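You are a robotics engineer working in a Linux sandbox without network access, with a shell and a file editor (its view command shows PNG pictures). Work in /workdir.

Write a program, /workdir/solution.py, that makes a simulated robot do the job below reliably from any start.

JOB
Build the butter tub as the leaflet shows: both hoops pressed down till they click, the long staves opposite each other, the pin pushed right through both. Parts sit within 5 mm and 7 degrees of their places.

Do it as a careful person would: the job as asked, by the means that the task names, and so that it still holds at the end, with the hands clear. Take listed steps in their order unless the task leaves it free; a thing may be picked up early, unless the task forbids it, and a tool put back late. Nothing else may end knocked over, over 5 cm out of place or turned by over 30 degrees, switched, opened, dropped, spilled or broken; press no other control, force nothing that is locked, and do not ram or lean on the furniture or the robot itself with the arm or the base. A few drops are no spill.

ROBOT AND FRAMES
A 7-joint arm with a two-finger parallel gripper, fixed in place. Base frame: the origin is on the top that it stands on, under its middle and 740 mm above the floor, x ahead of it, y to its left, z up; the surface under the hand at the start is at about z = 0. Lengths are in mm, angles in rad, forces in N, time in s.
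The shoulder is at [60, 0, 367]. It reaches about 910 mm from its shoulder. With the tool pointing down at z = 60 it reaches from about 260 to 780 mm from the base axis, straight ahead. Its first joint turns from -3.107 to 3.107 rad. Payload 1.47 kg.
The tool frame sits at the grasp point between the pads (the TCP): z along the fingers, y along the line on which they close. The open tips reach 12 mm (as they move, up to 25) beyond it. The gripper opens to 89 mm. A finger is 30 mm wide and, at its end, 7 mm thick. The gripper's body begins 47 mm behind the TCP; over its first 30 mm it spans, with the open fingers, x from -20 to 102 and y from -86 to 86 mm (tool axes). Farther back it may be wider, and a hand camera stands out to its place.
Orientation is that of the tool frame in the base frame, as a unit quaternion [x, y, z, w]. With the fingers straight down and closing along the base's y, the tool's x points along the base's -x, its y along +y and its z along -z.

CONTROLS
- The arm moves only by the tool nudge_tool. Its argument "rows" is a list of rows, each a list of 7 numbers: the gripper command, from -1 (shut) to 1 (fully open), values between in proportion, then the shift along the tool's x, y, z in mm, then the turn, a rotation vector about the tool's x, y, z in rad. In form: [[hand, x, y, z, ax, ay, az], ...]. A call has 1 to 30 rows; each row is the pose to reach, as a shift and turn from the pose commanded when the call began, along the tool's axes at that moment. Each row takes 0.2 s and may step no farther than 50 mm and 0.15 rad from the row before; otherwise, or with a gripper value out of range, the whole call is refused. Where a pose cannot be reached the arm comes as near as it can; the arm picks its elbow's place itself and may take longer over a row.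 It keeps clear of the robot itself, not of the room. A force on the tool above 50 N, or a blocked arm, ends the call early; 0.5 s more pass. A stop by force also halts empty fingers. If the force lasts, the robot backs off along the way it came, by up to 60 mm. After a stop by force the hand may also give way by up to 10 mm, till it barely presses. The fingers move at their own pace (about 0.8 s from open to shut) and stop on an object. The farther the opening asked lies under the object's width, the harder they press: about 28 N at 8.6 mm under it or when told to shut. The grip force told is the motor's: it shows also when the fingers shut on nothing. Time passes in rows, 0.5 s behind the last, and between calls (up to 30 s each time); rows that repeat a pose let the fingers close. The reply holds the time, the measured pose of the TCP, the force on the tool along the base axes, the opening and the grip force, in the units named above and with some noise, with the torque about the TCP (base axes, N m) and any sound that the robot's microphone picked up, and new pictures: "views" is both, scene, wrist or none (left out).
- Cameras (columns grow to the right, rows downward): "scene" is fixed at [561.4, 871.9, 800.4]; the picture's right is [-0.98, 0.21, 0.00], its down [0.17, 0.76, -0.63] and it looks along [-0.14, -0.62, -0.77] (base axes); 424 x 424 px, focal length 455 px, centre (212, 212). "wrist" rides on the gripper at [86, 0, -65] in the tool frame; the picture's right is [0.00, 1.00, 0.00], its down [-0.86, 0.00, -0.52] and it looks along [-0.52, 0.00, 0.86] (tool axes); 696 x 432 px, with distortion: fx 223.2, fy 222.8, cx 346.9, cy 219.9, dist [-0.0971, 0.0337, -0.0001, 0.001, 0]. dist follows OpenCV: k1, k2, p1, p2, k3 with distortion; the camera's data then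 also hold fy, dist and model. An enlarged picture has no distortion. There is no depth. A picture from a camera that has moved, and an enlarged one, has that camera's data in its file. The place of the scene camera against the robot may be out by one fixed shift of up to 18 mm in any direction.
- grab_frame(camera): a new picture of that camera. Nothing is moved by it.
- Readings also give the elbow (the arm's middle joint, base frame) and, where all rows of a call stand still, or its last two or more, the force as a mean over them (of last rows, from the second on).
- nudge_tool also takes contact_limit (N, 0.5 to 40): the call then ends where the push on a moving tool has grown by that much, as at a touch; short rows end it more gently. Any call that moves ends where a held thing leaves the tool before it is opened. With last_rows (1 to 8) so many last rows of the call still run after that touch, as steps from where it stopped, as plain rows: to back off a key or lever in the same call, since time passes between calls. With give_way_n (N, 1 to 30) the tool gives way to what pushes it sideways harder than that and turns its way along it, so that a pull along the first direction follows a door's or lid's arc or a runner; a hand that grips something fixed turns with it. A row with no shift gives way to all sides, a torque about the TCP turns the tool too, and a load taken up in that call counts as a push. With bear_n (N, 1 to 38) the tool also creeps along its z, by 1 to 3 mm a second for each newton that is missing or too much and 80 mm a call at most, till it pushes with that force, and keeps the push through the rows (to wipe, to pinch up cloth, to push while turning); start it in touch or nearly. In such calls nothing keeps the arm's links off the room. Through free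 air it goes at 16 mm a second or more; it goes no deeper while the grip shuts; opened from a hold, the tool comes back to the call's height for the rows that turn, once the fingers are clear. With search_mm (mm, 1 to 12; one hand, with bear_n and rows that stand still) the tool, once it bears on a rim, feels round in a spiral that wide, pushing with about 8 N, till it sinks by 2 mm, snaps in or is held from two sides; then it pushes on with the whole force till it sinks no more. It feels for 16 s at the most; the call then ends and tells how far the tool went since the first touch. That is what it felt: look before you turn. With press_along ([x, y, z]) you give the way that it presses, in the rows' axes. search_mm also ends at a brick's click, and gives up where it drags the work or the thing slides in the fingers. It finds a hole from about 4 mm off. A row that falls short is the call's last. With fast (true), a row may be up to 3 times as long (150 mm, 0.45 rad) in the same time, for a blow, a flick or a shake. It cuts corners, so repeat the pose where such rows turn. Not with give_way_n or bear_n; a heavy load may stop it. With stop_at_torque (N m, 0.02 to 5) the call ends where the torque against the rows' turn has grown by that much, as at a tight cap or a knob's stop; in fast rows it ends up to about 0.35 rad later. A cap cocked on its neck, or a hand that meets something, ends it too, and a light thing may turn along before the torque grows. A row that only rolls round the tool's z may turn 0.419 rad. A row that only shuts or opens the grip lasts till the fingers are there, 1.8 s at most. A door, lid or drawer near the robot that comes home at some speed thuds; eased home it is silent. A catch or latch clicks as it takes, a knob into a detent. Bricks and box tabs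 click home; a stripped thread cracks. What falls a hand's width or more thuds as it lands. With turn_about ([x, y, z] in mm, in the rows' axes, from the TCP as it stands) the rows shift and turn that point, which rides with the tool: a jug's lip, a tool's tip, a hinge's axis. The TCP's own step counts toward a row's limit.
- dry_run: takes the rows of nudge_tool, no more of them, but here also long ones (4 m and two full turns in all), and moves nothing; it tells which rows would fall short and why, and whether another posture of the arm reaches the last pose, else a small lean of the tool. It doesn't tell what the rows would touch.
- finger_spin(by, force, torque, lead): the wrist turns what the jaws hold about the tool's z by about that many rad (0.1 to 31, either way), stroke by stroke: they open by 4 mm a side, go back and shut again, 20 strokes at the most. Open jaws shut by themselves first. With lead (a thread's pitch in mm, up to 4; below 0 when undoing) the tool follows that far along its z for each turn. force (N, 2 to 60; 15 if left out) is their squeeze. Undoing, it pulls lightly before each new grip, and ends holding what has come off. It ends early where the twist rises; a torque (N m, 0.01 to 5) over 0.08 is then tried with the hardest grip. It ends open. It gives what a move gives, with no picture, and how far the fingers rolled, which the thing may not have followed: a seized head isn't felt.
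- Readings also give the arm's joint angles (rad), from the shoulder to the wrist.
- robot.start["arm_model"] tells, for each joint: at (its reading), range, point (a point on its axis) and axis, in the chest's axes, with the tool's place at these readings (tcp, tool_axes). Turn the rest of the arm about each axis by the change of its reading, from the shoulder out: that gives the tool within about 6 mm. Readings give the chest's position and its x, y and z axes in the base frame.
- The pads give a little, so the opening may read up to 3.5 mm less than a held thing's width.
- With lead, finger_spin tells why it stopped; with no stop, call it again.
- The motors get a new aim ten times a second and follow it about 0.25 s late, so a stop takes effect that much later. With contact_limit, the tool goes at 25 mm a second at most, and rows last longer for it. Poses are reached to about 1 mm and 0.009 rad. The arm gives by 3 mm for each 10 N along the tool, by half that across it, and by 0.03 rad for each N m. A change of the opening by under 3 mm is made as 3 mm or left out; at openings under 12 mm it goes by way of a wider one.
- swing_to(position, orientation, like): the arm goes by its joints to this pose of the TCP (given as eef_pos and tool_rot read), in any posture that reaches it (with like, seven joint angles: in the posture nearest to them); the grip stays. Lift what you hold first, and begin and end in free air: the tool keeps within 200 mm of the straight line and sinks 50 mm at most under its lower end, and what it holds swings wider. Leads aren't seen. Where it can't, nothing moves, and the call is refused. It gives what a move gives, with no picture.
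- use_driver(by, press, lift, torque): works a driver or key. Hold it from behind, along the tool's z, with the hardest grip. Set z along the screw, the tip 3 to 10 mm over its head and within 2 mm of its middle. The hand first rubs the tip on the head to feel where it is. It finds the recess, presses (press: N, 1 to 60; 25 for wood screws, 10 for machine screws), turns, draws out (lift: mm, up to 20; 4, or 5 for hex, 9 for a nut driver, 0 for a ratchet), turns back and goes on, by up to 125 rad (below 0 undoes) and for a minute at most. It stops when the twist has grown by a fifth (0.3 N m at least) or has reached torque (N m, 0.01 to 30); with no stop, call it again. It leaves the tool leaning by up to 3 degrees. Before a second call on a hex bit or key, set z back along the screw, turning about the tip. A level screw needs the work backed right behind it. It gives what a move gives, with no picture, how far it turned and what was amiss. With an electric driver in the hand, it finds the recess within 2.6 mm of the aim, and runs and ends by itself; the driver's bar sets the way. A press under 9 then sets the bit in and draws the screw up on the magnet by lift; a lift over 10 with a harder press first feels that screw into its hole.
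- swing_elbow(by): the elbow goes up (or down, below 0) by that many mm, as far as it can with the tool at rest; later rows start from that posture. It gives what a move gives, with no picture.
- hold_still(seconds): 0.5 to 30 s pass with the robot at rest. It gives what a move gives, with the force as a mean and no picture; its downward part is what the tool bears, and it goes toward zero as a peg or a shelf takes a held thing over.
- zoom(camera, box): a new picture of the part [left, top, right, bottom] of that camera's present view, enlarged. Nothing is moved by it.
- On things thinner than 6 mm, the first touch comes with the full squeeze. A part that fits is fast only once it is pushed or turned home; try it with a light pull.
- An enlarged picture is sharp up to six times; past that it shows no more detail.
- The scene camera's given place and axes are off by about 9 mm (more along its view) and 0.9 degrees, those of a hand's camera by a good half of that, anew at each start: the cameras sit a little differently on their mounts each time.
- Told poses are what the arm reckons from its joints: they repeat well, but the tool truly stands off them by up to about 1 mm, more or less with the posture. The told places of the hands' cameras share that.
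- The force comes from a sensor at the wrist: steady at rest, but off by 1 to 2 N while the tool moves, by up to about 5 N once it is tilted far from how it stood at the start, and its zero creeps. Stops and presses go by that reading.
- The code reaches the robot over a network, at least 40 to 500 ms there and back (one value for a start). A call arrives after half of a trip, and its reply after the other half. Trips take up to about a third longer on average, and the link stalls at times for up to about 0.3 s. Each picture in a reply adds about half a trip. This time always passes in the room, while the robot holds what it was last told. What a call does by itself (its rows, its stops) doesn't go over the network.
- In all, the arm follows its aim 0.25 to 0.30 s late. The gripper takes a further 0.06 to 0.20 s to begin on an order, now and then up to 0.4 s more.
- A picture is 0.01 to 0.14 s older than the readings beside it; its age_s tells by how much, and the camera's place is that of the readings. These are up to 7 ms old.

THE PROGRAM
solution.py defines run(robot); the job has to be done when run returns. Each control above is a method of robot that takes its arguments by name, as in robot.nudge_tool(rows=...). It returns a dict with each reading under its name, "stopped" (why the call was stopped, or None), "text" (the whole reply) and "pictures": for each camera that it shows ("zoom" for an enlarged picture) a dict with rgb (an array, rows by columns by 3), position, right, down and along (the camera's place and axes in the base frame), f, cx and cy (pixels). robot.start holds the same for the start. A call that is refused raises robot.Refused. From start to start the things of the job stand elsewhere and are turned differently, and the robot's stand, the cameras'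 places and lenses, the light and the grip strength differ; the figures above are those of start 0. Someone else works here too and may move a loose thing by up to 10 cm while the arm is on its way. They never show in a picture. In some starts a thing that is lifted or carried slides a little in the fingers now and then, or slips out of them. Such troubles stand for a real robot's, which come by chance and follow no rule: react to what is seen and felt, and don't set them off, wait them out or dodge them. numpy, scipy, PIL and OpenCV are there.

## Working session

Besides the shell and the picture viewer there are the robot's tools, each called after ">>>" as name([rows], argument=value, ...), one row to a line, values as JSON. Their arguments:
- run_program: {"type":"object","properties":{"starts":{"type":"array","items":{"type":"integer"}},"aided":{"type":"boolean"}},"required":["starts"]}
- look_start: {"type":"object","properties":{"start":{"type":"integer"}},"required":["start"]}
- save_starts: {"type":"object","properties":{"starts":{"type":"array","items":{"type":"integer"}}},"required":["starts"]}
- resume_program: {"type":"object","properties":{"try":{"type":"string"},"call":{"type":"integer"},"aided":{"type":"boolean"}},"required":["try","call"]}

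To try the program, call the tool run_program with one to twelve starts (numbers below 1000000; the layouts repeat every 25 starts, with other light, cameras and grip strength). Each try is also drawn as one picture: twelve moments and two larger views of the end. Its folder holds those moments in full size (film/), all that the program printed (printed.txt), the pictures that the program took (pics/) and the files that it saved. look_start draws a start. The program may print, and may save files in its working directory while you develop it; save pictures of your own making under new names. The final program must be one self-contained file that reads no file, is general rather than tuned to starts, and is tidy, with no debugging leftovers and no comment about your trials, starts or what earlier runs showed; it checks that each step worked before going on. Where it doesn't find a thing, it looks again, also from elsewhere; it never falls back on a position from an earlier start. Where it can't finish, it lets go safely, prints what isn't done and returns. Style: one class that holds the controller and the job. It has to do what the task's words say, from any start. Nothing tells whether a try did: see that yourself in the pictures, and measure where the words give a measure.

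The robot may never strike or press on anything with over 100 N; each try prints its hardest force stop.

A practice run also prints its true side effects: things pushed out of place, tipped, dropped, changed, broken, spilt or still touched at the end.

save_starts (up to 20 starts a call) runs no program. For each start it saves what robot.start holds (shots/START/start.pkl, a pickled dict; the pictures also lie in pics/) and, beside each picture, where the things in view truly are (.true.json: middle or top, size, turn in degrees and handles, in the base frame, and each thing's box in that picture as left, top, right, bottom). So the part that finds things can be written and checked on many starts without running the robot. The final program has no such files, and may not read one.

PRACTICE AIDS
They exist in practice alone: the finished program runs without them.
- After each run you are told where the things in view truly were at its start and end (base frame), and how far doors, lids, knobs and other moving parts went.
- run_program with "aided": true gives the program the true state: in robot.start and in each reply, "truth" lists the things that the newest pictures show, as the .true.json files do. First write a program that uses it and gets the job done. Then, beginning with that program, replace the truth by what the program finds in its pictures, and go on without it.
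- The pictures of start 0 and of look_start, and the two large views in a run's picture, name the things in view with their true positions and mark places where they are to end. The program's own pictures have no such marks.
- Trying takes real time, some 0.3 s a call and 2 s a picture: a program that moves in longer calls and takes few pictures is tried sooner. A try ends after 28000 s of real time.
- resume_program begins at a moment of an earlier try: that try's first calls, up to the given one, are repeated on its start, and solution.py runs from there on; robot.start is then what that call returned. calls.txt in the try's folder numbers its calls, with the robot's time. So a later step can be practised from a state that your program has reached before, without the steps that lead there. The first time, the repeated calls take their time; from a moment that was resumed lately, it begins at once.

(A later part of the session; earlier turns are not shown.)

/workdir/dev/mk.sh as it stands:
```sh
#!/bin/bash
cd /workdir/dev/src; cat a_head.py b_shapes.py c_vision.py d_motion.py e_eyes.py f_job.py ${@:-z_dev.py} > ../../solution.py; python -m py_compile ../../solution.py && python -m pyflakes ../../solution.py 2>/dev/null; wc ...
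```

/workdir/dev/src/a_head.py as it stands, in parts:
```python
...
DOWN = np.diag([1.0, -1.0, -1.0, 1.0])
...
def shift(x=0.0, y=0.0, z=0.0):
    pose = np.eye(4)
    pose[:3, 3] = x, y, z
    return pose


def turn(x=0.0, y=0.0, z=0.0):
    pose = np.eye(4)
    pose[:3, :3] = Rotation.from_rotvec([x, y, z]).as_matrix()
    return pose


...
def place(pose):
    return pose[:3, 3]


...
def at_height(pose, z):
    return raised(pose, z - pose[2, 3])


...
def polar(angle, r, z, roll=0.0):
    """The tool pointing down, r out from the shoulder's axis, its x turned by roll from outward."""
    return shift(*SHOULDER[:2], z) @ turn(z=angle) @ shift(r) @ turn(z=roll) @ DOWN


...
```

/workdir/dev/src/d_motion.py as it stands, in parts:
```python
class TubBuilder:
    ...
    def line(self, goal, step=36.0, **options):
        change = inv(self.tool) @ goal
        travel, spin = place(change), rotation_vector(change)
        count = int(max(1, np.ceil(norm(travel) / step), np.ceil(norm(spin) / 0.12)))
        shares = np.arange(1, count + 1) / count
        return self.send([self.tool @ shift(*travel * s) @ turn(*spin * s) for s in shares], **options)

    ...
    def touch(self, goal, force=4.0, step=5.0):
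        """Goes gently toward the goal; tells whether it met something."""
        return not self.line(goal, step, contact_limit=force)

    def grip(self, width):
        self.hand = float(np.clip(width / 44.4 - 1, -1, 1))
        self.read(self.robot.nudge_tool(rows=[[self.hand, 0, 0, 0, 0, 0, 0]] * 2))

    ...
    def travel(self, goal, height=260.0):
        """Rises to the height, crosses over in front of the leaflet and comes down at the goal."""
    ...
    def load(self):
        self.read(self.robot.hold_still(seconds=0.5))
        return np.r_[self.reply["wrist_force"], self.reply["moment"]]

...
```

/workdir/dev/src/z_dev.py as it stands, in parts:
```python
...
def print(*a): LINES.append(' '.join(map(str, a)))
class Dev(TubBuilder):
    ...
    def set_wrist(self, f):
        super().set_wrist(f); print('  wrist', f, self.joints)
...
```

```bash
cd /workdir/dev/src; cat c_vision.py; cat ../ed.py ../sum.sh
```

```text
# ---------------------------------------------------------------- pictures

BINS = 12


class View:
    """An enlarged picture from the hand's camera, with the edges of the wood and copper in it."""

    def __init__(self, picture, tool, mount):
        self.hand = np.eye(4)
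        self.hand[:3] = np.c_[picture["right"], picture["down"], picture["along"], place(tool)]
        self.pose = self.hand @ mount
        self.obstacles = []
        self.f, self.centre = picture["f"], np.array([picture["cx"], picture["cy"]]) - 0.5
        image = cv2.GaussianBlur(picture["rgb"].astype(np.float32), (0, 0), 1.1)
        self.size = np.array(image.shape[1::-1])
        self.warmth = (image[..., 0] - image[..., 2]) / (image[..., 0] + image[..., 2] + 30)
        light = cv2.GaussianBlur(image.mean(2), (0, 0), 4)[..., None] + 25
        du, dv = (cv2.Sobel(image, cv2.CV_32F, k, 1 - k) / (8 * light) for k in (1, 0))
        doubled = ((du + 1j * dv) ** 2).mean(2)
        slope = 1e4 * np.sqrt(doubled)
        faint = max(70, 2.5 * np.median(abs(slope)))
        found = cv2.Canny(np.int16(slope.real), np.int16(slope.imag), faint, 1.8 * faint, L2gradient=True) > 0
        found &= cv2.dilate(self.warmth, np.ones((5, 5))) > 0.09
        angles = np.arctan2(*(cv2.GaussianBlur(part, (0, 0), 1) for part in (doubled.imag, doubled.real))) / 2
        self.pixels, self.angles = np.argwhere(found)[:, ::-1].astype(float), angles[found]
        self.telling = cv2.erode(self.warmth, np.ones((7, 7)))[found] < 0.02
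        self.index()

    def index(self):
        self.tree, self.distance = cKDTree(self.key(self.pixels, self.angles)), []
        for k in range(BINS):
            blank = np.ones(self.size[::-1], np.uint8)
            u, v = self.pixels[np.cos(2 * (self.angles - np.pi * k / BINS)) > 0.85].astype(int).T
            blank[v, u] = 0
            self.distance.append(cv2.distanceTransform(blank, cv2.DIST_L2, 3))
        self.distance = np.array(self.distance)

    def unexplained(self):
        """The view without those edges that the known things account for."""
        known = np.vstack([carried(at, self.in_sight(part, at)) for part, at in self.obstacles[2:]])
        known = np.vstack([known + np.c_[step * known[:, 3:6], np.zeros((len(known), 4))] for step in range(-2, 4)])
        pixels, angles, _ = self.project(known, np.eye(4))
        left = cKDTree(self.key(pixels, angles)).query(self.key(self.pixels, self.angles))[0] > 2.8
        view = copy(self)
        view.pixels, view.angles, view.telling = self.pixels[left], self.angles[left], np.ones(left.sum(), bool)
        view.index()
        return view

    @staticmethod
    def key(pixels, angles):
        return np.c_[pixels, 5 * np.cos(2 * angles), 5 * np.sin(2 * angles)]

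    def relate(self, edges, poses):
        """The edge samples in the camera's frame, and the normals of the planes in which it sees them."""
        seen = inv(self.pose) @ poses
        spin = seen[..., :3, :3].swapaxes(-1, -2)
        points = edges[:, :3] @ spin + seen[..., None, :3, 3]
        normals = np.cross(points, edges[:, 3:6] @ spin)
        if edges[:, 6].any():
            points += edges[:, 6:] * normals / norm(normals, axis=-1, keepdims=True)
        return points, normals

    def project(self, edges, poses):
        """Pixel, angle of the normal and mm per pixel of each edge sample, for one pose or a stack of them."""
        points, normals = self.relate(edges, poses)
        scale = np.maximum(points[..., 2], 1) / self.f
        return points[..., :2] / scale[..., None] + self.centre, np.arctan2(normals[..., 1], normals[..., 0]), scale

    def shows(self, pixels):
        return ((pixels > 2) & (pixels < self.size - 3)).all(-1)

    def on_plane(self, pixels, z):
        rays = np.c_[(pixels - self.centre) / self.f, np.ones(len(pixels))] @ self.pose[:3, :3].T
        return place(self.pose) + rays * ((z - self.pose[2, 3]) / np.minimum(rays[:, 2], -0.01))[:, None]

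    def in_sight(self, thing, pose):
        """The thing's edge samples that nothing hides, itself included."""
        points, normals = self.relate(thing.edges, pose)
        far = norm(points, axis=1)
        clear = self.shows(self.project(thing.edges, pose)[0]) & (norm(normals, axis=1) > 0.12 * far)
        steps = np.r_[1, 1.8, 2.5:200:2.5]
        path = apply(self.pose, points[clear, None] * np.maximum(1 - steps / far[clear, None], 0.1)[..., None])
        others = [(other, at) for other, at in self.obstacles if other is not thing and other not in thing.members]
        clear[clear] = ~np.any([other.contains(apply(inv(at), path)).any(1) for other, at in [(thing, pose), *others]], 0)
        return thing.edges[clear]

    def agreement(self, edges, poses, tolerance):
        """For each sample, from 0 to 1: how near it lies to an edge of the picture that runs its way."""
        pixels, angles, scale = self.project(edges, poses)
        u, v = np.moveaxis(np.clip(pixels + 0.5, 0, self.size - 1).astype(int), -1, 0)
        distance = self.distance[np.rint(angles * BINS / np.pi).astype(int) % BINS, v, u]
        return self.shows(pixels) * np.exp(-0.5 * (np.minimum(distance, 200) / np.hypot(tolerance / scale, 1)) ** 2)

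    def gaps(self, edges, poses, reach):
        """In pixels, for each pose: how far the samples lie off the picture's edges that are near them in the first."""
        pixels, angles, _ = self.project(edges, poses)
        distance, nearest = self.tree.query(self.key(pixels[0], angles[0]), distance_upper_bound=reach)
        near = np.isfinite(distance)
        return ((pixels[:, near] - self.pixels[nearest[near]]) * np.c_[np.cos(angles[0]), np.sin(angles[0])][near]).sum(-1)

    def woodenness(self, points, poses):
        """For each point, from 0 to 1: how much the picture shows wood or copper there rather than the table."""
        seen = inv(self.pose) @ poses
        points = points @ seen[..., :3, :3].swapaxes(-1, -2) + seen[..., None, :3, 3]
        pixels = points[..., :2] * self.f / np.maximum(points[..., 2:], 1) + self.centre
        u, v = np.moveaxis(np.clip(pixels + 0.5, 0, self.size - 1).astype(int), -1, 0)
        return np.where(self.shows(pixels), np.clip(self.warmth[v, u] / 0.12, 0, 1), 0.5)

    def guesses(self, edges, rests, near, reach):
        """Poses like the resting ones that each lay some edge sample on an outline of the picture near the place."""
        offs = norm((self.on_plane(self.pixels, 10) - near)[:, :2], axis=1)
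        picks = np.flatnonzero(self.telling & (offs < reach + 70))
        picks = np.repeat(picks, min(60, 90000 // (len(picks) + 1)))
        rests, samples = (items[DICE.integers(len(items), size=len(picks))] for items in (rests, edges))
        points, ways = (np.einsum("nij,nj->ni", rests[:, :3, :3], samples[:, k:k + 3]) for k in (0, 3))
        points += rests[:, :3, 3]
        runs = np.c_[-np.sin(self.angles[picks]), np.cos(self.angles[picks])]
        here, ahead = (self.on_plane(self.pixels[picks] + k * runs, points[:, 2]) for k in (0, 1))
        normals = np.cross(here - place(self.pose), ahead - here)
        between = (normals[:, :2] @ (1, 1j)) * (ways[:, :2] @ (1, -1j))
        off_normal = np.arccos(np.clip(-normals[:, 2] * ways[:, 2] / (abs(between) + 1e-9), -1, 1))
        steps = np.zeros((len(picks), 6))
        steps[:, 5] = np.angle(between) + off_normal * DICE.choice((1, -1), len(picks))
        steps[:, :3] = here - Rotation.from_rotvec(steps[:, 3:]).apply(points)
        poses = stepped(steps) @ rests
        return poses[norm(poses[:, :2, 3] - near[:2], axis=1) < reach]


def stepped(steps):
    """Poses for shifts and rotation vectors that come in rows of six."""
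    poses = np.zeros((*steps.shape[:-1], 4, 4))
    poses[..., :3, :3] = Rotation.from_rotvec(steps[..., 3:].reshape(-1, 3)).as_matrix().reshape(*steps.shape[:-1], 3, 3)
    poses[..., :3, 3], poses[..., 3, 3] = steps[..., :3], 1
    return poses


def climb(sights, poses, spread, pivot, tolerance):
    """Lets each pose wander, by ever smaller steps, to where it agrees best; gives them with the best first."""
    for share in 0.62 ** np.arange(6):
        steps = DICE.normal(size=(len(poses), 40, 6)) * spread * share
        steps[:, 0] = 0
        trials = poses[:, None] @ pivot @ stepped(steps) @ inv(pivot)
        scores = sum(view.agreement(edges, trials, tolerance * share).sum(-1) for view, edges in sights)
        poses = trials[np.arange(len(poses)), scores.argmax(1)]
    return poses[np.argsort(-scores.max(1))]


def refine(views, thing, pose, spread, pivot=np.eye(4)):
    """Draws the thing's edges onto those of the pictures. The spread tells how far it may shift along and turn
    about the axes of the pivot. Gives the pose and the share of its visible edges that the pictures bear out."""
    sights = [(view, view.in_sight(thing, pose)) for view in views]
    start, amounts, probes = pose @ pivot, np.zeros(6), 1e-3 * np.eye(7, 6, -1)
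    for reach in (5, 5, 4, 4, 3, 3, 3, 3):
        poses = start @ stepped((amounts + probes) * spread) @ inv(pivot)
        gaps = np.hstack([view.gaps(edges, poses, reach) for view, edges in sights])
        slopes = (gaps[1:] - gaps[0]) / 1e-3
        weighted = 0.4 * slopes / (1 + (3 * gaps[0] / reach) ** 2)
        amounts -= np.linalg.solve(weighted @ slopes.T + np.eye(6), weighted @ gaps[0] + amounts)
    pose = start @ stepped(amounts * spread) @ inv(pivot)
    shares = np.concatenate([view.agreement(edges, pose, 0.5) for view, edges in sights])
    return pose, shares.sum() / (len(shares) + 0.05 * len(thing.edges))


def refine_distinct(views, thing, poses, spread, pivot, count):
    """Refines the first few poses that differ from one another."""
    distinct = []
    for pose in poses:
        if all(norm(apply(pose - other, thing.edges[::25, :3]), axis=1).max() > 2 for other in distinct):
            distinct.append(pose)
    return [refine(views, thing, pose, spread, pivot) for pose in distinct[:count]]


def best(fits):
    return max(fits, key=lambda fit: fit[1], default=(None, 0))


def locate(views, thing, pose, spread, pivot=np.eye(4)):
    """Finds a thing near where it is thought to be; gives what refine gives."""
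    spread = np.array(spread, float)
    sights = [(view, DICE.permutation(view.in_sight(thing, pose))[:150]) for view in views]
    seeds = pose @ pivot @ stepped(DICE.normal(size=(24, 6)) * spread * 0.7) @ inv(pivot)
    poses = climb(sights, seeds, spread / 2, pivot, spread[:3].max() / 3)
    return best(refine_distinct(views, thing, [pose, *poses], spread, pivot, 4))


def slide_fit(views, thing, pose, spread):
    """Locates a thing that keeps its height and its tilt."""
    return locate(views, thing, pose, (spread, spread, 0, 0, 0, 0.03 * thing.turns), inv(pose) @ level(pose))


def search(view, thing, near, reach):
    """Finds a thing by shape and colour within reach of a place, standing as in one of its resting poses."""
    spread, fits = np.array([4, 4, 0, 0, 0, 0.05 * thing.turns]), []
    for rest in thing.rests:
        edges, inside, around = thing.looks(rest)

        def colour(poses, count):
            wood, more_wood = (view.woodenness(points[:count], poses).mean(-1) for points in (inside, around))
            return wood * (1 - more_wood)
        poses = view.guesses(edges, rest[None], near, reach)
        for count, keep in ((10, 6000), (60, 100)):
            merit = colour(poses, count) * view.agreement(edges[:count], poses, 3).sum(1)
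            poses = poses[np.argsort(-merit)[:keep]]
        if len(poses):
            pivot = inv(rest) @ level(rest)
            poses = climb([(view, edges[:90])], poses, spread, pivot, 3)
            poses = poses[np.argsort(-colour(poses, 99) * view.agreement(edges, poses, 1).sum(1))]
            fits += [(pose, share * colour(pose, 300)) for pose, share in refine_distinct([view], thing, poses, spread, pivot, 5)]
    return best(fits)


def tumbled(thing, attitude, count=500):
    """Poses about an attitude, as a thing may lie after a fall: level or tilted, on the table or on other things."""
    steps = np.zeros((count, 6))
    steps[:, 3:5] = DICE.normal(size=(count, 2)) * DICE.choice((0, 0.05, 0.2, 0.45, 0.7), (count, 1))
    poses = stepped(steps) @ attitude
    support = DICE.choice(np.r_[[0] * 12, [8, 22] * 4, 15, 30, 30, 40, 55, 70, 85, 100, 115], count)
    poses[:, 2, 3] = support - (poses[:, 2, :3] @ thing.edges[:, :3].T).min(1)
    return poses


def hunt(views, thing, near, reach, hunches=()):
    """Finds a thing that has fallen, from views of several sides; gives what refine gives."""
    views, fits = [view.unexplained() for view in views], []
    pivot, inside = shift(*(thing.low + thing.high) / 2), thing.looks(np.eye(4))[1][:100]
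    spread = np.array([4, 4, 4, 0.08, 0.08, 0.08 * thing.turns])

    def plausible(poses):
        points = inside @ poses[..., :3, :3].swapaxes(-1, -2) + poses[..., None, :3, 3]
        buried = [points[..., 2] < -1, *(part.contains(apply(inv(at), points)) for part, at in views[0].obstacles[1:])]
        wood = np.min([view.woodenness(inside, poses) for view in views], axis=0)
        return np.exp(-3 * np.any(buried, axis=0).mean(-1)) * (0.5 + 0.5 * wood.mean(-1))

    def weighed(fits):
        return [(pose, share * plausible(pose)) for pose, share in fits]
    for attitude in thing.attitudes:
        edges, rests = thing.looks(attitude, 1)[0], tumbled(thing, attitude)
        level_edges = edges[abs(edges[:, 3:6] @ attitude[2, :3]) < 0.3]
        poses = np.vstack([view.guesses(level_edges, rests, near, reach) for view in views])
        for count, keep in ((8, 10000), (60, 600)):
            poses = poses[np.argsort(-sum(view.agreement(edges[:count], poses, 3).sum(1) for view in views))[:keep]]
        if len(poses):
            merit = plausible(poses) * sum(view.agreement(edges[:150], poses, 2.5).sum(1) for view in views)
            poses = climb([(view, edges[:80]) for view in views], poses[np.argsort(-merit)[:50]], spread, pivot, 3)
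            merit = plausible(poses) * sum(view.agreement(edges, poses, 1).sum(1) for view in views)
            fits += weighed(refine_distinct(views, thing, poses[np.argsort(-merit)], spread, pivot, 4))
    for pose in [*hunches, best(fits)[0]] if fits else hunches:
        fits += weighed(locate(views, thing, pose @ twin, 1.5 * spread, pivot) for twin in thing.twins)
    return best(fits)


def calibrate(views, thing):
    """From views of one thing on the table: how the camera sits off its told place, and the thing's pose."""
    marks, sightings = thing.edges[::10], []
    for view in views:
        pose, _ = locate([view], thing, thing.pose, (10, 10, 6, 0.01, 0.01, 0.03))
        pose, share = refine([view], thing, pose, (8, 8, 8, 0.05, 0.05, 0.05))
        if share > 0.5:
            sightings.append((view, view.project(marks, pose)[0]))
    if len(sightings) < 4:
        raise Setback("the frame was not seen well enough to check the camera")

    def unpacked(values):
        return stepped(values[:6]), thing.pose @ shift(*values[6:8]) @ turn(z=values[8])

    def misfit(values):
        correction, pose = unpacked(values)
        return np.ravel([view.project(marks, view.pose @ inv(view.pose @ correction) @ pose)[0] - pixels
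                         for view, pixels in sightings])
    return unpacked(least_squares(misfit, np.zeros(9), x_scale="jac", loss="soft_l1").x)
def edit(f,*pairs):
    f='/workdir/dev/src/'+f; s=open(f).read()
    for p in pairs:
        if len(p)==2:
            a,b=p; assert s.count(a)==1,(s.count(a),a); s=s.replace(a,b)
        else:
            a,e,b=p; i=s.index(a); j=s.index(e,i) if e else len(s); s=s[:i]+b+s[j:]
    open(f,'w').write(s)
#!/bin/bash
for d in /workdir/runs/$1_start*; do echo "== $(basename $d)"; grep -E 'EVENT|Refused|first|pin short |drag|^the|^too|FAIL|DONE|CRASH|INJECT|rescue|out of|left the|blocked|BAD' $d/log.txt | sed 's/  */ /g; s/ d \[.*\] \[.*\] 0/ 0/; s/; the commanded.*//' | cut -c1-${2:-110} | tr '\n' '|'; echo; done
```

```bash
cd /workdir; ls runs | tail -14; grep -n -E '!!|^the|RECOVER|FAIL|choose|wrist' runs/059_start423/log.txt | cut -c1-260 | head -70
```

```text
058_start417
058_start418
058_start419
058_start420
058_start421
058_start422
058_start423
058_start424
059_start419
059_start421
059_start422
059_start423
059_start424
060_start423
2:  wrist 0 [-0.4 -0.3  0.   2.3  0.   1.1  1.6]
5:  [8 t37] choose 1.79 0
7:  [9 t47] choose 0.51 0
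10:  [12 t55] choose 2.05 0
12:  [13 t65] choose 0.5 0
15:  [16 t74] choose 1.49 0
17:  [17 t92] choose 1.03 0
20:  [20 t100] choose 2.08 0
22:  [21 t109] choose 0.72 0
25:  [24 t117] choose 0.87 0
27:  [25 t127] choose 0.31 0
30:  [28 t135] choose 1.83 0
32:  [29 t146] choose 0.6 0
35:  [33 t154] choose 3.93 0
43:  [39 t188] choose 2.28 0
44:  wrist 0 [-0.  -0.3  0.   2.3  0.   1.1  1.6]
46:  [40 t204] choose 22.27 1
47:  wrist 1 [-1.   0.5  1.4  1.8  2.6 -1.3 -1. ]
58:   !! heard: snap [270.5 -70.2  71. ] [-1.1  0.4  1.   2.8  1.9 -0.4 -1. ] 0.0
61:  [46 t262] choose 10.25 1
68:  [52 t290] choose 34.01 -1
70:RECOVER at [-69.9 290.1 420.9]
71:   !! out of reach, : row 5 (row 5: joint 6 at its end (1 is at the shoulder); short by 14.0 mm and 0.105 rad) [527.7  -0.1 520.6] [-0.2  0.5  0.5  0.8  2.9 -1.6 -1.4] 19.2
72:   !! out of reach, : row 1 (row 1: joint 6 at its end (1 is at the shoulder); short by 7.0 mm and 0.052 rad) [527.8  -0.5 520.2] [-0.2  0.5  0.5  0.8  2.9 -1.6 -1.4] 19.2
73:the arm did not get where it should
74:RECOVER at [-69.3 257.9 520.2]
75:   !! out of reach, : row 1 (row 1: joint 5, 6 at its end (1 is at the shoulder); short by 22.0 mm and 0.0 rad) [527.2  -0.5 523.6] [-0.1  0.5  0.2  0.8  3.  -1.7 -1.5] 19.2
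76:  wrist 0 [-0.  -0.3  0.   2.3  0.   1.1  1.6]
77:  [52 t314] choose 0.94 0
86:  [55 t323] choose 22.01 -1
87:  wrist -1 [ 1.   0.5 -1.4  1.8 -2.6 -1.3 -2.1]
98:  [62 t391] choose 15.66 -1
109:  [69 t434] choose 33.43 1
110:  wrist 0 [-0.  -0.3  0.   2.3  0.   1.1  1.6]
111:  wrist 1 [-1.   0.5  1.4  1.8  2.6 -1.3 -1. ]
116:   !! out of reach, : row 4 (row 4: the arm would meet the robot's body; short by 10.0 mm and 0.0 rad) [162.8 226.2 120.2] [ 0.2  0.4  1.2  2.6  2.5 -0.5 -0.1] 27.2
117:the fingers did not get down to the short stave
118:RECOVER at [-296.5 -106.9  120.2]
119:  wrist 0 [-0.  -0.3  0.   2.3  0.   1.1  1.6]
120:  [71 t488] choose 0.96 0
127:  [74 t497] choose 17.29 0
130:  [77 t513] choose 23.64 0
135:   !! out of reach, : row 4 (row 4: the arm would meet the robot's body; short by 7.0 mm and 0.0 rad) [163.  227.3 115.9] [ 0.5 -0.2  0.8  3.   0.5  0.4  2. ] 26.4
136:the fingers did not get down to the short stave
137:RECOVER at [-297.6 -106.7  115.9]
138:  [79 t531] choose 0.59 0
145:  [82 t540] choose 17.3 0
148:  [85 t556] choose 51.42 1
149:  wrist 1 [-1.   0.5  1.4  1.8  2.6 -1.3 -1. ]
154:   !! out of reach, : row 4 (row 4: the arm would meet the robot's body; short by 10.0 mm and 0.0 rad) [162.1 226.2 119.5] [ 0.2  0.4  1.1  2.6  2.5 -0.5 -0.1] 27.2
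155:the fingers did not get down to the short stave
156:RECOVER at [-296.5 -107.6  119.5]
157:  wrist 0 [-0.  -0.3  0.   2.3  0.   1.1  1.6]
158:  [87 t597] choose 0.99 0
165:  [90 t606] choose 17.31 0
168:  [93 t623] choose 52.77 0
173:   !! out of reach, : row 4 (row 4: the arm would meet the robot's body; short by 10.0 mm and 0.0 rad) [162.2 225.9 120.1] [ 0.6 -0.3  0.7  3.   0.5  0.4  1.9] 26.8
174:the fingers did not get down to the short stave
175:RECOVER at [-296.2 -107.5  120.1]
176:  [95 t644] choose 0.57 0
183:  [98 t653] choose 17.3 0
186:  [101 t670] choose 81.42 1
187:  wrist 1 [-1.   0.5  1.4  1.8  2.6 -1.3 -1. ]
192:   !! out of reach, : row 3 (row 3: the arm would meet the robot's body; short by 4.0 mm and 0.0 rad) [162.2 227.  120.8] [ 0.2  0.3  1.1  2.6  2.5 -0.5 -0. ] 27.2
193:the fingers did not get down to the short stave
194:RECOVER at [-297.3 -107.5  120.8]
195:  wrist 0 [-0.  -0.3  0.   2.3  0.   1.1  1.6]
196:  [103 t709] choose 1.02 0
203:  [106 t718] choose 17.3 0
206:  [109 t734] choose 21.18 0
```

```bash
cd /workdir; grep -n -E '!!|^the|RECOVER|FAIL|choose|wrist' runs/059_start424/log.txt | cut -c1-260 | head -70; cat runs/060_start423/calls.txt | cut -c1-200 | head -30
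```

```text
2:  wrist 0 [-0.4 -0.3  0.1  2.3  0.   1.1  1.6]
5:  [8 t38] choose 9.88 0
7:  [9 t49] choose 5.85 0
10:  [12 t57] choose 44.19 0
12:  [13 t69] choose 35.04 0
14:  [14 t76] choose 21.75 0
16:  [15 t89] choose 0.04 0
19:  [18 t97] choose 23.75 0
21:  [19 t117] choose 52.99 0
24:  [22 t126] choose 15.53 0
26:  [23 t135] choose 15.1 0
29:  [26 t143] choose 24.89 0
31:  [27 t157] choose 55.41 0
34:  [30 t165] choose 1.2 0
36:  [31 t181] choose 0.22 0
39:  [35 t189] choose 0.47 0
47:  [41 t224] choose 24.72 0
49:  [42 t232] choose 23.81 0
51:  [43 t233] choose 199.79 0
53:   !! out of reach, : row 5 (row 5: the arm is stretched; short by 14.0 mm and 0.122 rad) [ 870.  -253.2   57. ] [-0.3  1.8 -0.1  0.4 -0.  -0.1  0.4] 32.0
54:   !! out of reach, : row 1 (row 1: the arm is stretched; short by 7.0 mm and 0.052 rad) [ 870.1 -251.9   56.9] [-0.3  1.8 -0.1  0.4 -0.  -0.1  0.4] 32.0
55:the arm did not get where it should
56:RECOVER at [322.9 166.2  56.9]
57:  [44 t257] choose 5.96 0
66:  [47 t274] choose 1.72 0
68:  [48 t286] choose 23.71 0
70:  [49 t292] choose 23.87 0
72:  [50 t294] choose 259.67 0
74:   !! out of reach, : row 4 (row 4: the arm is stretched; short by 4.0 mm and 0.035 rad) [ 869.2 -254.5   56.9] [-0.2  1.8 -0.2  0.3  0.6 -0.   0. ] 32.4
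75:   !! out of reach, : row 1 (row 1: the arm is stretched; short by 6.0 mm and 0.07 rad) [ 870.1 -252.9   57.3] [-0.2  1.8 -0.1  0.4  0.4 -0.1  0.1] 32.4
76:the arm did not get where it should
77:RECOVER at [323.7 165.4  57.3]
78:  [51 t319] choose 5.96 0
87:  [54 t334] choose 1.78 0
89:  [55 t345] choose 23.64 0
91:  [56 t351] choose 23.74 0
93:  [57 t353] choose 319.54 0
95:   !! out of reach, : row 4 (row 4: the arm is stretched; short by 5.0 mm and 0.052 rad) [ 869.9 -253.2   59.6] [-0.2  1.8 -0.3  0.3  0.7 -0.  -0. ] 32.4
96:   !! out of reach, : row 1 (row 1: the arm is stretched; short by 4.0 mm and 0.035 rad) [ 870.2 -253.    57.1] [-0.2  1.8 -0.1  0.4  0.4 -0.1  0.1] 32.4
97:the arm did not get where it should
98:RECOVER at [323.8 165.4  57.1]
99:  [58 t378] choose 5.96 0
108:  [61 t393] choose 1.69 0
110:  [62 t405] choose 23.67 0
112:  [63 t411] choose 23.81 0
114:  [64 t412] choose 370.59 0
122:  [71 t450] choose 36.68 0
123:  wrist 0 [ 0.1 -0.3  0.   2.3  0.   1.1  1.6]
139:   !! heard: snap [ 523.7 -141.8   71.8] [-0.3  0.5 -0.   2.2  0.   0.4 -0. ] 0.0
142:  [77 t525] choose 33.19 0
149:   !! out of reach, : row 5 (row 5: the arm is stretched; short by 4.0 mm and 0.017 rad) [ 767.7 -214.8   36.4] [-0.3  1.5 -0.1  0.6  0.1  1.   0.5] 7.2
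151:  [83 t556] choose 0 0
162:  [90 t603] choose 21.52 1
163:  wrist 1 [-0.9  0.5  1.4  1.8  2.6 -1.3 -1. ]
175:  [97 t659] choose 9.75 1
187:  [104 t708] choose 215.58 0
188:  wrist 0 [ 0.1 -0.3  0.   2.3  0.   1.1  1.6]
191:   !! out of reach, : row 1 (row 1: joint 2, 4 at its end (1 is at the shoulder); short by 18.0 mm and 0.0 rad) [202.3  43.6 185.2] [ 1.1 -2.  -1.2  3.2 -1.2  2.   2.1] 27.6
192:   !! out of reach, : row 2 (row 2: joint 2, 4 at its end (1 is at the shoulder); short by 9.0 mm and 0.0 rad) [204.1  44.4 179.3] [ 1.1 -2.  -1.2  3.2 -1.2  2.   2.1] 27.6
193:the arm did not get where it should
194:RECOVER at [-357.7  -94.7  179.3]
195:  [105 t734] choose 5.88 0
196:  wrist 0 [ 0.1 -0.3  0.   2.3  0.   1.1  1.6]
202:  [108 t751] choose 0.72 0
206:  [111 t769] choose 0 0
217:  [118 t819] choose 239.41 1
218:  wrist 1 [-0.9  0.5  1.4  1.8  2.6 -1.3 -1. ]
219:   !! out of reach, : row 7 (row 7: the arm would meet the robot's body; short by 19.0 mm and 0.07 rad) [215.3  44.4 271.1] [-1.9  0.6  2.6  2.7  2.8 -1.  -1.2] 27.6
224:   !! stopped in row 3: the arm was blocked (arm near the robot's body) [200.   42.4 126.7] [-1.9  0.2  2.3  2.9  2.8 -0.4 -1.5] 27.6
225:the fingers did not get down to the short stave
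1 5.5 s nudge_tool
2 8.3 s nudge_tool
3 13.8 s nudge_tool
4 15.3 s nudge_tool
5 16.6 s swing_to
6 18.5 s nudge_tool
7 21.4 s nudge_tool
8 22.4 s nudge_tool
9 22.5 s zoom
10 24.4 s nudge_tool
11 24.5 s dry_run
12 24.7 s dry_run
13 24.8 s dry_run
14 26.1 s nudge_tool
15 26.2 s dry_run
16 26.3 s dry_run
17 26.4 s dry_run
18 27.7 s nudge_tool
19 27.8 s dry_run
20 27.9 s dry_run
21 28.1 s dry_run
22 29.3 s nudge_tool
23 29.5 s dry_run
24 29.6 s dry_run
25 29.7 s dry_run
26 29.8 s dry_run
27 29.9 s dry_run
```

```bash
cd /workdir; cat > /tmp/q.py <<'E'
import pickle, numpy as np
np.set_printoptions(precision=2,suppress=True,linewidth=170)
L=pickle.load(open('runs/059_start423/log.pkl','rb'))['log']
for i in (70,71,72,78,79,80,86,87,88,94,95):
    e=L[i]; T=e['tool']; print(i,e['kind'],e['name'],T[:3,3],'head',np.degrees(np.arctan2(T[1,0],T[0,0])).round(), 'z',T[:3,2], e['joints'],e['opening'])
L=pickle.load(open('runs/060_start423/log.pkl','rb'))['log']
for e in L:
    T=e['tool']; print(e['kind'],e['name'],T[:3,3],'head',np.degrees(np.arctan2(T[1,0],T[0,0])).round(), 'z',T[:3,2], e['joints'],e['opening'])
E
python /tmp/q.py; ls runs/059_start423 runs/060_start423; sed -n 112,117p runs/059_start423/log.txt
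```

```text
70 track short stave [165.  226.6 196.4] head -68.0 z [-0.01  0.   -1.  ] [-0.39  0.29  1.7   2.49  2.72 -0.74 -0.33] 27.2
71 track short stave [162.6 226.5 140.5] head -67.0 z [-0.01  0.   -1.  ] [ 0.05  0.33  1.28  2.55  2.56 -0.57 -0.16] 27.2
72 look_around stave stand [214.7 208.9 249.8] head -64.0 z [-0.  0. -1.] [ 0.49 -0.73  0.45  2.84  0.35  1.01  1.76] 88.8
78 track short stave [161.8 226.9 195.1] head -68.0 z [-0.01  0.   -1.  ] [ 0.62 -0.67  0.62  2.95  0.52  0.84  1.95] 26.4
79 track short stave [162.8 226.7 140.5] head -67.0 z [ 0.  0. -1.] [ 0.59 -0.41  0.73  3.    0.56  0.52  1.94] 26.4
80 look_around stave stand [214.4 208.4 250.1] head -64.0 z [ 0. -0. -1.] [ 0.51 -0.73  0.43  2.84  0.33  1.01  1.78] 88.4
86 track short stave [162.8 227.  196.2] head -68.0 z [-0. -0. -1.] [-0.41  0.2   1.69  2.48  2.83 -0.71 -0.45] 27.2
87 track short stave [162.4 226.2 141.1] head -67.0 z [-0.  0. -1.] [ 0.08  0.3   1.24  2.55  2.6  -0.56 -0.19] 27.2
88 look_around stave stand [215.6 208.2 249.8] head -64.0 z [ 0.    0.01 -1.  ] [ 0.49 -0.74  0.45  2.84  0.35  1.01  1.76] 88.8
94 track short stave [163.2 226.5 195.9] head -68.0 z [-0.01  0.   -1.  ] [ 0.63 -0.66  0.6   2.95  0.51  0.84  1.94] 26.8
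95 track short stave [162.6 225.7 141.4] head -67.0 z [-0.01 -0.   -1.  ] [ 0.59 -0.41  0.71  3.    0.55  0.53  1.94] 26.8
build None [162.9 227.4 200.1] head -67.0 z [-0.01 -0.   -1.  ] [ 0.6  -0.68  0.63  2.94  0.52  0.87  1.93] 88.8
runs/059_start423:
calls.txt
film
film.png
log.pkl
log.txt
pics
printed.txt
solution.py

runs/060_start423:
calls.txt
film
film.png
log.pkl
log.txt
pics
printed.txt
solution.py
  [70 t467] stand share 0.65
  [70 t467] track short stave d [ 0.2 -0.1 -0. ] [ 0.  -0.   0.8] 0.79 err [ 1.  -0.4  0.1] tilt 1/0
  [71 t468] stand share 0.65
  [71 t468] track short stave d [0.  0.2 0. ] [ 0. -0.  0.] 0.77 err [ 0.9 -0.1  0.1] tilt 1/0
   !! out of reach, : row 4 (row 4: the arm would meet the robot's body; short by 10.0 mm and 0.0 rad) [162.8 226.2 120.2] [ 0.2  0.4  1.2  2.6  2.5 -0.5 -0.1] 27.2
the fingers did not get down to the short stave
```

```bash
cd /workdir; ls shots | tr '\n' ' '; cat > /tmp/q.py <<'E'
import json,glob,numpy as np
for s in range(25):
    fs=glob.glob(f'shots/{s}/pics/*scene*.true.json')+glob.glob(f'shots/{s}/*scene*.true.json')
    if not fs: continue
    t=json.load(open(fs[0]))
    t=t if isinstance(t,list) else t.get('things',t)
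    d=sorted((round(float(np.hypot(x['centre'][0]-163,x['centre'][1]-227))),x['name']) for x in t if 'centre' in x)
    print(s,d[:2])
E
python /tmp/q.py
```

```text
0 1 10 11 12 13 14 15 16 17 18 19 2 20 21 22 23 24 3 4 5 6 7 8 9 0 [(269, 'tub bottom'), (290, 'short stave')]
1 [(107, 'tub bottom'), (204, 'wide hoop')]
2 [(315, 'tub bottom'), (343, 'short stave')]
3 [(248, 'short stave'), (264, 'short stave')]
4 [(260, 'short stave'), (264, 'short stave')]
5 [(207, 'short stave'), (209, 'short stave')]
6 [(201, 'short stave'), (247, 'short stave')]
7 [(347, 'tub bottom'), (367, 'short stave')]
8 [(151, 'short stave'), (194, 'short stave')]
9 [(160, 'tub lid'), (182, 'short stave')]
10 [(59, 'short stave'), (67, 'short stave')]
11 [(482, 'wide hoop'), (501, 'tub bottom')]
12 [(190, 'short stave'), (195, 'short stave')]
13 [(119, 'short stave'), (144, 'tub bottom')]
14 [(330, 'tub bottom'), (374, 'short stave')]
15 [(107, 'tub bottom'), (200, 'wide hoop')]
16 [(330, 'tub bottom'), (359, 'short stave')]
17 [(319, 'tub bottom'), (323, 'short stave')]
18 [(158, 'short stave'), (186, 'short stave')]
19 [(77, 'short stave'), (124, 'short stave')]
20 [(230, 'short stave'), (248, 'short stave')]
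21 [(298, 'short stave'), (342, 'short stave')]
22 [(227, 'short stave'), (237, 'short stave')]
23 [(1, 'short stave'), (57, 'stave stand')]
24 [(15, 'tub lid'), (169, 'long stave')]
```

```bash
cd /workdir/dev; cat > src/z_probe.py <<'E'
class Probe(Dev):
    def build(self):
        self.back=0.0
        self.travel(polar(1.0,330,300),300); self.set_wrist(0)
        def down(tag,base,op):
            self.grip(op); self.travel(at_height(base,160),200)
            self.touch(at_height(base,70),3,4)
            print(tag,op,'z',place(self.tool),self.reply['stopped'])
            self.line(at_height(self.tool,160))
        base=shift(163,227,0)@turn(z=np.radians(-67))@DOWN
        for op in (27,22,18,12): down('same',base,op)
        for dy in (3,6,10,15,20): down(f'dy{dy}',shift(.92*dy,.39*dy)@base,27)
        for dx in (-8,8): down(f'dx{dx}',base@shift(dx),27)
        for y in (290,275,260,250): down(f'left{y}',shift(110,y,0)@turn(z=np.radians(0))@DOWN,27)
        for a in (0.15,0.3): down(f'lean{a}',shift(163,227,102)@turn(z=np.radians(-67))@DOWN@turn(y=a),27)
Dev=Probe
E
./mk.sh z_dev.py z_probe.py
```

```text
1625 ../../solution.py
```

>>> run_program(starts=[11], aided=true)

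```text
start 11: the program ran to its end; ended at 175 s after 79 calls; force stops 0; side effects: none; picture: runs/061_start11/film.png
truly, at the start (base frame, mm): long stave middle [611.0, -315.0, 77.0], turned 178.0 degrees; short stave middle [614.0, -225.0, 58.0], turned 178.0 degrees; short stave middle [544.0, -222.0, 58.0], turned 178.0 degrees; short stave middle [474.0, -220.0, 58.0], turned 178.0 degrees; long stave middle [401.0, -308.0, 77.0], turned 178.0 degrees; short stave middle [404.0, -218.0, 58.0], turned 178.0 degrees; short stave middle [541.0, -312.0, 58.0], turned 178.0 degrees; short stave middle [471.0, -310.0, 58.0], turned 178.0 degrees; tub lid middle [691.0, -57.0, 17.0], turned 99.0 degrees; wide hoop middle [40.0, -239.0, 14.0], turned 155.0 degrees; narrow hoop middle [-177.0, -233.0, 10.0], turned 166.0 degrees; stave stand middle [507.0, -266.0, 11.0], turned 178.0 degrees; tub bottom middle [230.0, -270.0, 15.0], turned 180.0 degrees
truly, at the end (base frame, mm): long stave middle [611.0, -315.0, 77.0], turned 178.0 degrees; short stave middle [614.0, -225.0, 58.0], turned 178.0 degrees; short stave middle [544.0, -222.0, 58.0], turned 178.0 degrees; short stave middle [474.0, -220.0, 58.0], turned 178.0 degrees; long stave middle [401.0, -308.0, 77.0], turned 178.0 degrees; short stave middle [404.0, -218.0, 58.0], turned 178.0 degrees; short stave middle [541.0, -312.0, 58.0], turned 178.0 degrees; short stave middle [471.0, -310.0, 58.0], turned 178.0 degrees; tub lid middle [691.0, -57.0, 17.0], turned 99.0 degrees; locking pin middle [35.0, -372.0, 22.0], turned -177.0 degrees; wide hoop middle [40.0, -239.0, 14.0], turned 155.0 degrees; narrow hoop middle [-177.0, -233.0, 10.0], turned 166.0 degrees
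['DONE 175.2']
```

```bash
cd /workdir; cut -c1-230 runs/061_start11/log.txt
```

```text
  wrist 0 [-0.  -0.3  0.   2.3  0.   1.1  1.6]
   !! out of reach, : row 20 (row 20: the arm would meet the robot's body; short by 5.0 mm and 0.0 rad) [163.7 227.4  86.2] [ 0.3 -0.   0.8  3.   0.1  0.1  2.2] 26.4
same 27 z [163.7 227.4  86.2] None
   !! out of reach, : row 20 (row 20: the arm would meet the robot's body; short by 4.0 mm and 0.0 rad) [163.2 227.6  85.2] [ 0.3 -0.   0.9  3.   0.1  0.1  2.2] 21.6
same 22 z [163.2 227.6  85.2] None
   !! out of reach, : row 21 (row 21: the arm would meet the robot's body; short by 6.0 mm and 0.0 rad) [162.5 227.3  83.3] [0.3 0.  0.8 3.  0.  0.1 2.3] 17.6
same 18 z [162.5 227.3  83.3] None
   !! out of reach, : row 22 (row 22: the arm would meet the robot's body; short by 5.0 mm and 0.0 rad) [163.6 226.4  79.5] [ 0.3  0.   0.8  3.  -0.2  0.1  2.5] 11.6
same 12 z [163.6 226.4  79.5] None
   !! out of reach, : row 21 (row 21: the arm would meet the robot's body; short by 7.0 mm and 0.0 rad) [165.2 228.4  84.5] [ 0.5 -0.   0.7  3.   0.   0.1  2.3] 26.4
dy3 27 z [165.2 228.4  84.5] None
   !! out of reach, : row 21 (row 21: the arm would meet the robot's body; short by 3.0 mm and 0.0 rad) [168.3 229.4  81.4] [ 0.3  0.   0.7  3.  -0.2  0.1  2.4] 26.4
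dy6 27 z [168.3 229.4  81.4] None
   !! out of reach, : row 23 (row 23: the arm would meet the robot's body; short by 6.0 mm and 0.0 rad) [172.4 231.4  76.5] [ 0.3  0.1  0.7  3.  -0.4  0.1  2.6] 26.4
dy10 27 z [172.4 231.4  76.5] None
dy15 27 z [176.5 233.2  72.4] None
dy20 27 z [181.  234.7  70.2] None
   !! stopped in row 18: the arm was blocked (arm near the robot's body) [159.8 234.4  96.4] [ 0.3 -0.1  1.   3.   0.4  0.2  2.1] 26.4
dx-8 27 z [159.8 234.4  96.4] stopped in row 18: the arm was blocked (arm near the robot's body); the commanded pose is now the measured one
   !! out of reach, : row 15 (row 15: the arm would meet the robot's body; short by 4.0 mm and 0.0 rad) [166.3 219.  105.2] [ 2.1 -0.3 -1.3  3.  -0.9  0.4  2.9] 26.4
dx8 27 z [166.3 219.  105.2] None
left290 27 z [110.7 290.4  69.5] None
left275 27 z [109.8 274.4  70.1] None
left260 27 z [109.3 258.8  72. ] None
   !! out of reach, : row 21 (row 21: the arm would meet the robot's body; short by 3.0 mm and 0.0 rad) [110.4 250.4  81.4] [ 2.8 -0.5 -1.8  2.9 -1.3  0.5  2.3] 26.4
left250 27 z [110.4 250.4  81.4] None
   !! out of reach, : row 12 (row 12: the arm would meet the robot's body; short by 6.0 mm and 0.0 rad) [163.1 226.9 119.2] [ 2.2 -0.3 -1.1  2.9 -0.7  0.6  2.9] 26.4
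lean0.15 27 z [163.1 226.9 119.2] None
   !! out of reach, : row 17 (row 17: the arm would meet the robot's body; short by 4.0 mm and 0.0 rad) [163.  227.1  97.2] [ 2.3  0.  -1.1  2.8 -0.3  0.5  2.7] 26.4
lean0.3 27 z [163.  227.1  97.2] None
DONE 175.2
```

```bash
cd /workdir; ls shots/24/pics runs/059_start424/film | head -40; sed -n 217,260p runs/059_start424/log.txt | cut -c1-220
```

```text
runs/059_start424/film:
00_0s.png
01_54s.png
02_115s.png
03_197s.png
04_273s.png
05_427s.png
06_584s.png
07_844s.png
08_992s.png
09_1234s.png
10_1453s.png
11_1652s.png

shots/24/pics:
000_scene.json
000_scene.png
000_scene.true.json
000_wrist.json
000_wrist.png
000_wrist.true.json
  [118 t819] choose 239.41 1
  wrist 1 [-0.9  0.5  1.4  1.8  2.6 -1.3 -1. ]
   !! out of reach, : row 7 (row 7: the arm would meet the robot's body; short by 19.0 mm and 0.07 rad) [215.3  44.4 271.1] [-1.9  0.6  2.6  2.7  2.8 -1.  -1.2] 27.6
  [119 t845] stand share 0.6
  [119 t845] track short stave d [-0.  0.  0.] [ 0.  -0.   0.4] 0.84 err [ 0.8  0.5 -0.7] tilt 0/0
  [120 t847] stand share 0.59
  [120 t847] track short stave d [-0.  -0.2 -0. ] [ 0. -0.  0.] 0.85 err [ 0.9  0.7 -0.7] tilt 0/0
   !! stopped in row 3: the arm was blocked (arm near the robot's body) [200.   42.4 126.7] [-1.9  0.2  2.3  2.9  2.8 -0.4 -1.5] 27.6
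the fingers did not get down to the short stave
RECOVER at [-359.2  -99.   126.7]
   !! out of reach, : row 2 (row 2: the arm would meet the robot's body; short by 8.0 mm and 0.0 rad) [199.9  42.  261.8] [-2.5  0.6  2.9  2.7  3.  -1.  -1.7] 88.4
  wrist 0 [ 0.1 -0.3  0.   2.3  0.   1.1  1.6]
  [120 t870] choose 5.94 0
  [123 t879] review short stave d [-1.  -1.3  0.4] [-0.1 -0.3 -0.1] 0.71 err [-0.8  0.5 -1.2] tilt 0/0
  [123 t879] review short stave d [-2.4 -0.9  0.2] [ 0.   0.3 -0. ] 0.67 err [-0.3  0.6 -0.8] tilt 0/0
  [123 t879] review short stave d [-2.  -0.9  0.2] [0.  0.2 0.2] 0.69 err [ 0.2  0.3 -0.7] tilt 0/0
  [123 t879] review short stave d [-1.7 -0.8  0.1] [-0.1  0.3 -0.4] 0.64 err [-0.6 -0.1 -0.6] tilt 0/0
  [123 t879] choose 0.71 0
  [126 t894] review long stave d [-0.2 -0.8  0.3] [-0.   0.2  0.3] 0.66 err [ 0.4  1.3 -0.9] tilt 0/0
  [126 t894] review long stave d [0.  0.1 0. ] [-0.   0.1  0.2] 0.69 err [-0.  -1.4 -1.1] tilt 0/0
  [126 t894] review short stave d [-0.4  0.1 -0.6] [0.  0.2 0.3] 0.72 err [ 1.2  0.6 -1.7] tilt 0/0
  [126 t894] review short stave d [ 1.1 -1.4 -3.2] [ 0.7 -0.1 -0.5] 0.74 err [ 1.1  1.7 -1.7] tilt 1/0
  [126 t894] choose 21.79 1
  wrist 1 [-0.9  0.5  1.4  1.8  2.6 -1.3 -1. ]
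  [127 t914] stand share 0.68
  [127 t914] track short stave d [ 0.   0.3 -0. ] [-0.   0.   0.4] 0.82 err [ 1.3  0.7 -0.8] tilt 0/0
  [128 t916] stand share 0.67
  [128 t916] track short stave d [-0.  0. -0.] [ 0. -0. -0.] 0.8 err [ 1.1  1.1 -0.8] tilt 0/0
  [129 t924] hold short stave d [ 0.2 -0.7 -0. ] [-0.2  0.3 -0.2] 0.79 0.79 0.79 err [ 0.4  0.1 -0.4] tilt 1/1
   !! heard: thud [356.3 -69.6 278.3] [-1.6  0.3  1.6  2.2  2.7 -1.  -1. ] 0.0
   !! stopped in row 9: the held thing left the tool [356.3 -69.6 278.3] [-1.6  0.3  1.6  2.2  2.7 -1.  -1. ] 0.0
the short stave slipped out
RECOVER at [-169.5  -67.8  278.3]
  wrist 0 [ 0.1 -0.3  0.   2.3  0.   1.1  1.6]
  [129 t944] choose 6.03 0
  [132 t953] review short stave d [-1.3 -0.5 -0.5] [-0.  0. -0.] 0.72 err [-0.7  0.3 -1.7] tilt 0/0
  [132 t953] review short stave d [-1.1 -0.2 -0.3] [ 0.1 -0.   0. ] 0.68 err [ 0.4  0.3 -1. ] tilt 0/0
  [132 t953] review short stave d [-1.1 -0.4 -0.5] [0.1 0.  0.1] 0.64 err [-0.5 -0.3 -1.1] tilt 0/0
  [132 t953] choose 0.71 0
  [135 t967] review long stave d [ 0.1 -0.1  0.5] [ 0.  -0.1  0.1] 0.68 err [ 0.4  1.2 -0.5] tilt 0/0
  [135 t967] review long stave d [-0.4 -0.1  1.1] [-0. -0. -0.] 0.7 err [-0.4 -1.5 -0. ] tilt 0/0
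  [135 t967] review short stave d [-0.3 -1.2  1. ] [-0.6 -0.  -0.1] 0.7 err [ 0.9 -0.1 -0.7] tilt 1/0
  [135 t967] review short stave d [ 0.3 -0.8  1.6] [-0.5 -0.3 -0.3] 0.73 err [ 1.   1.4 -0.1] tilt 0/0
  [135 t967] choose 0.41 0
```

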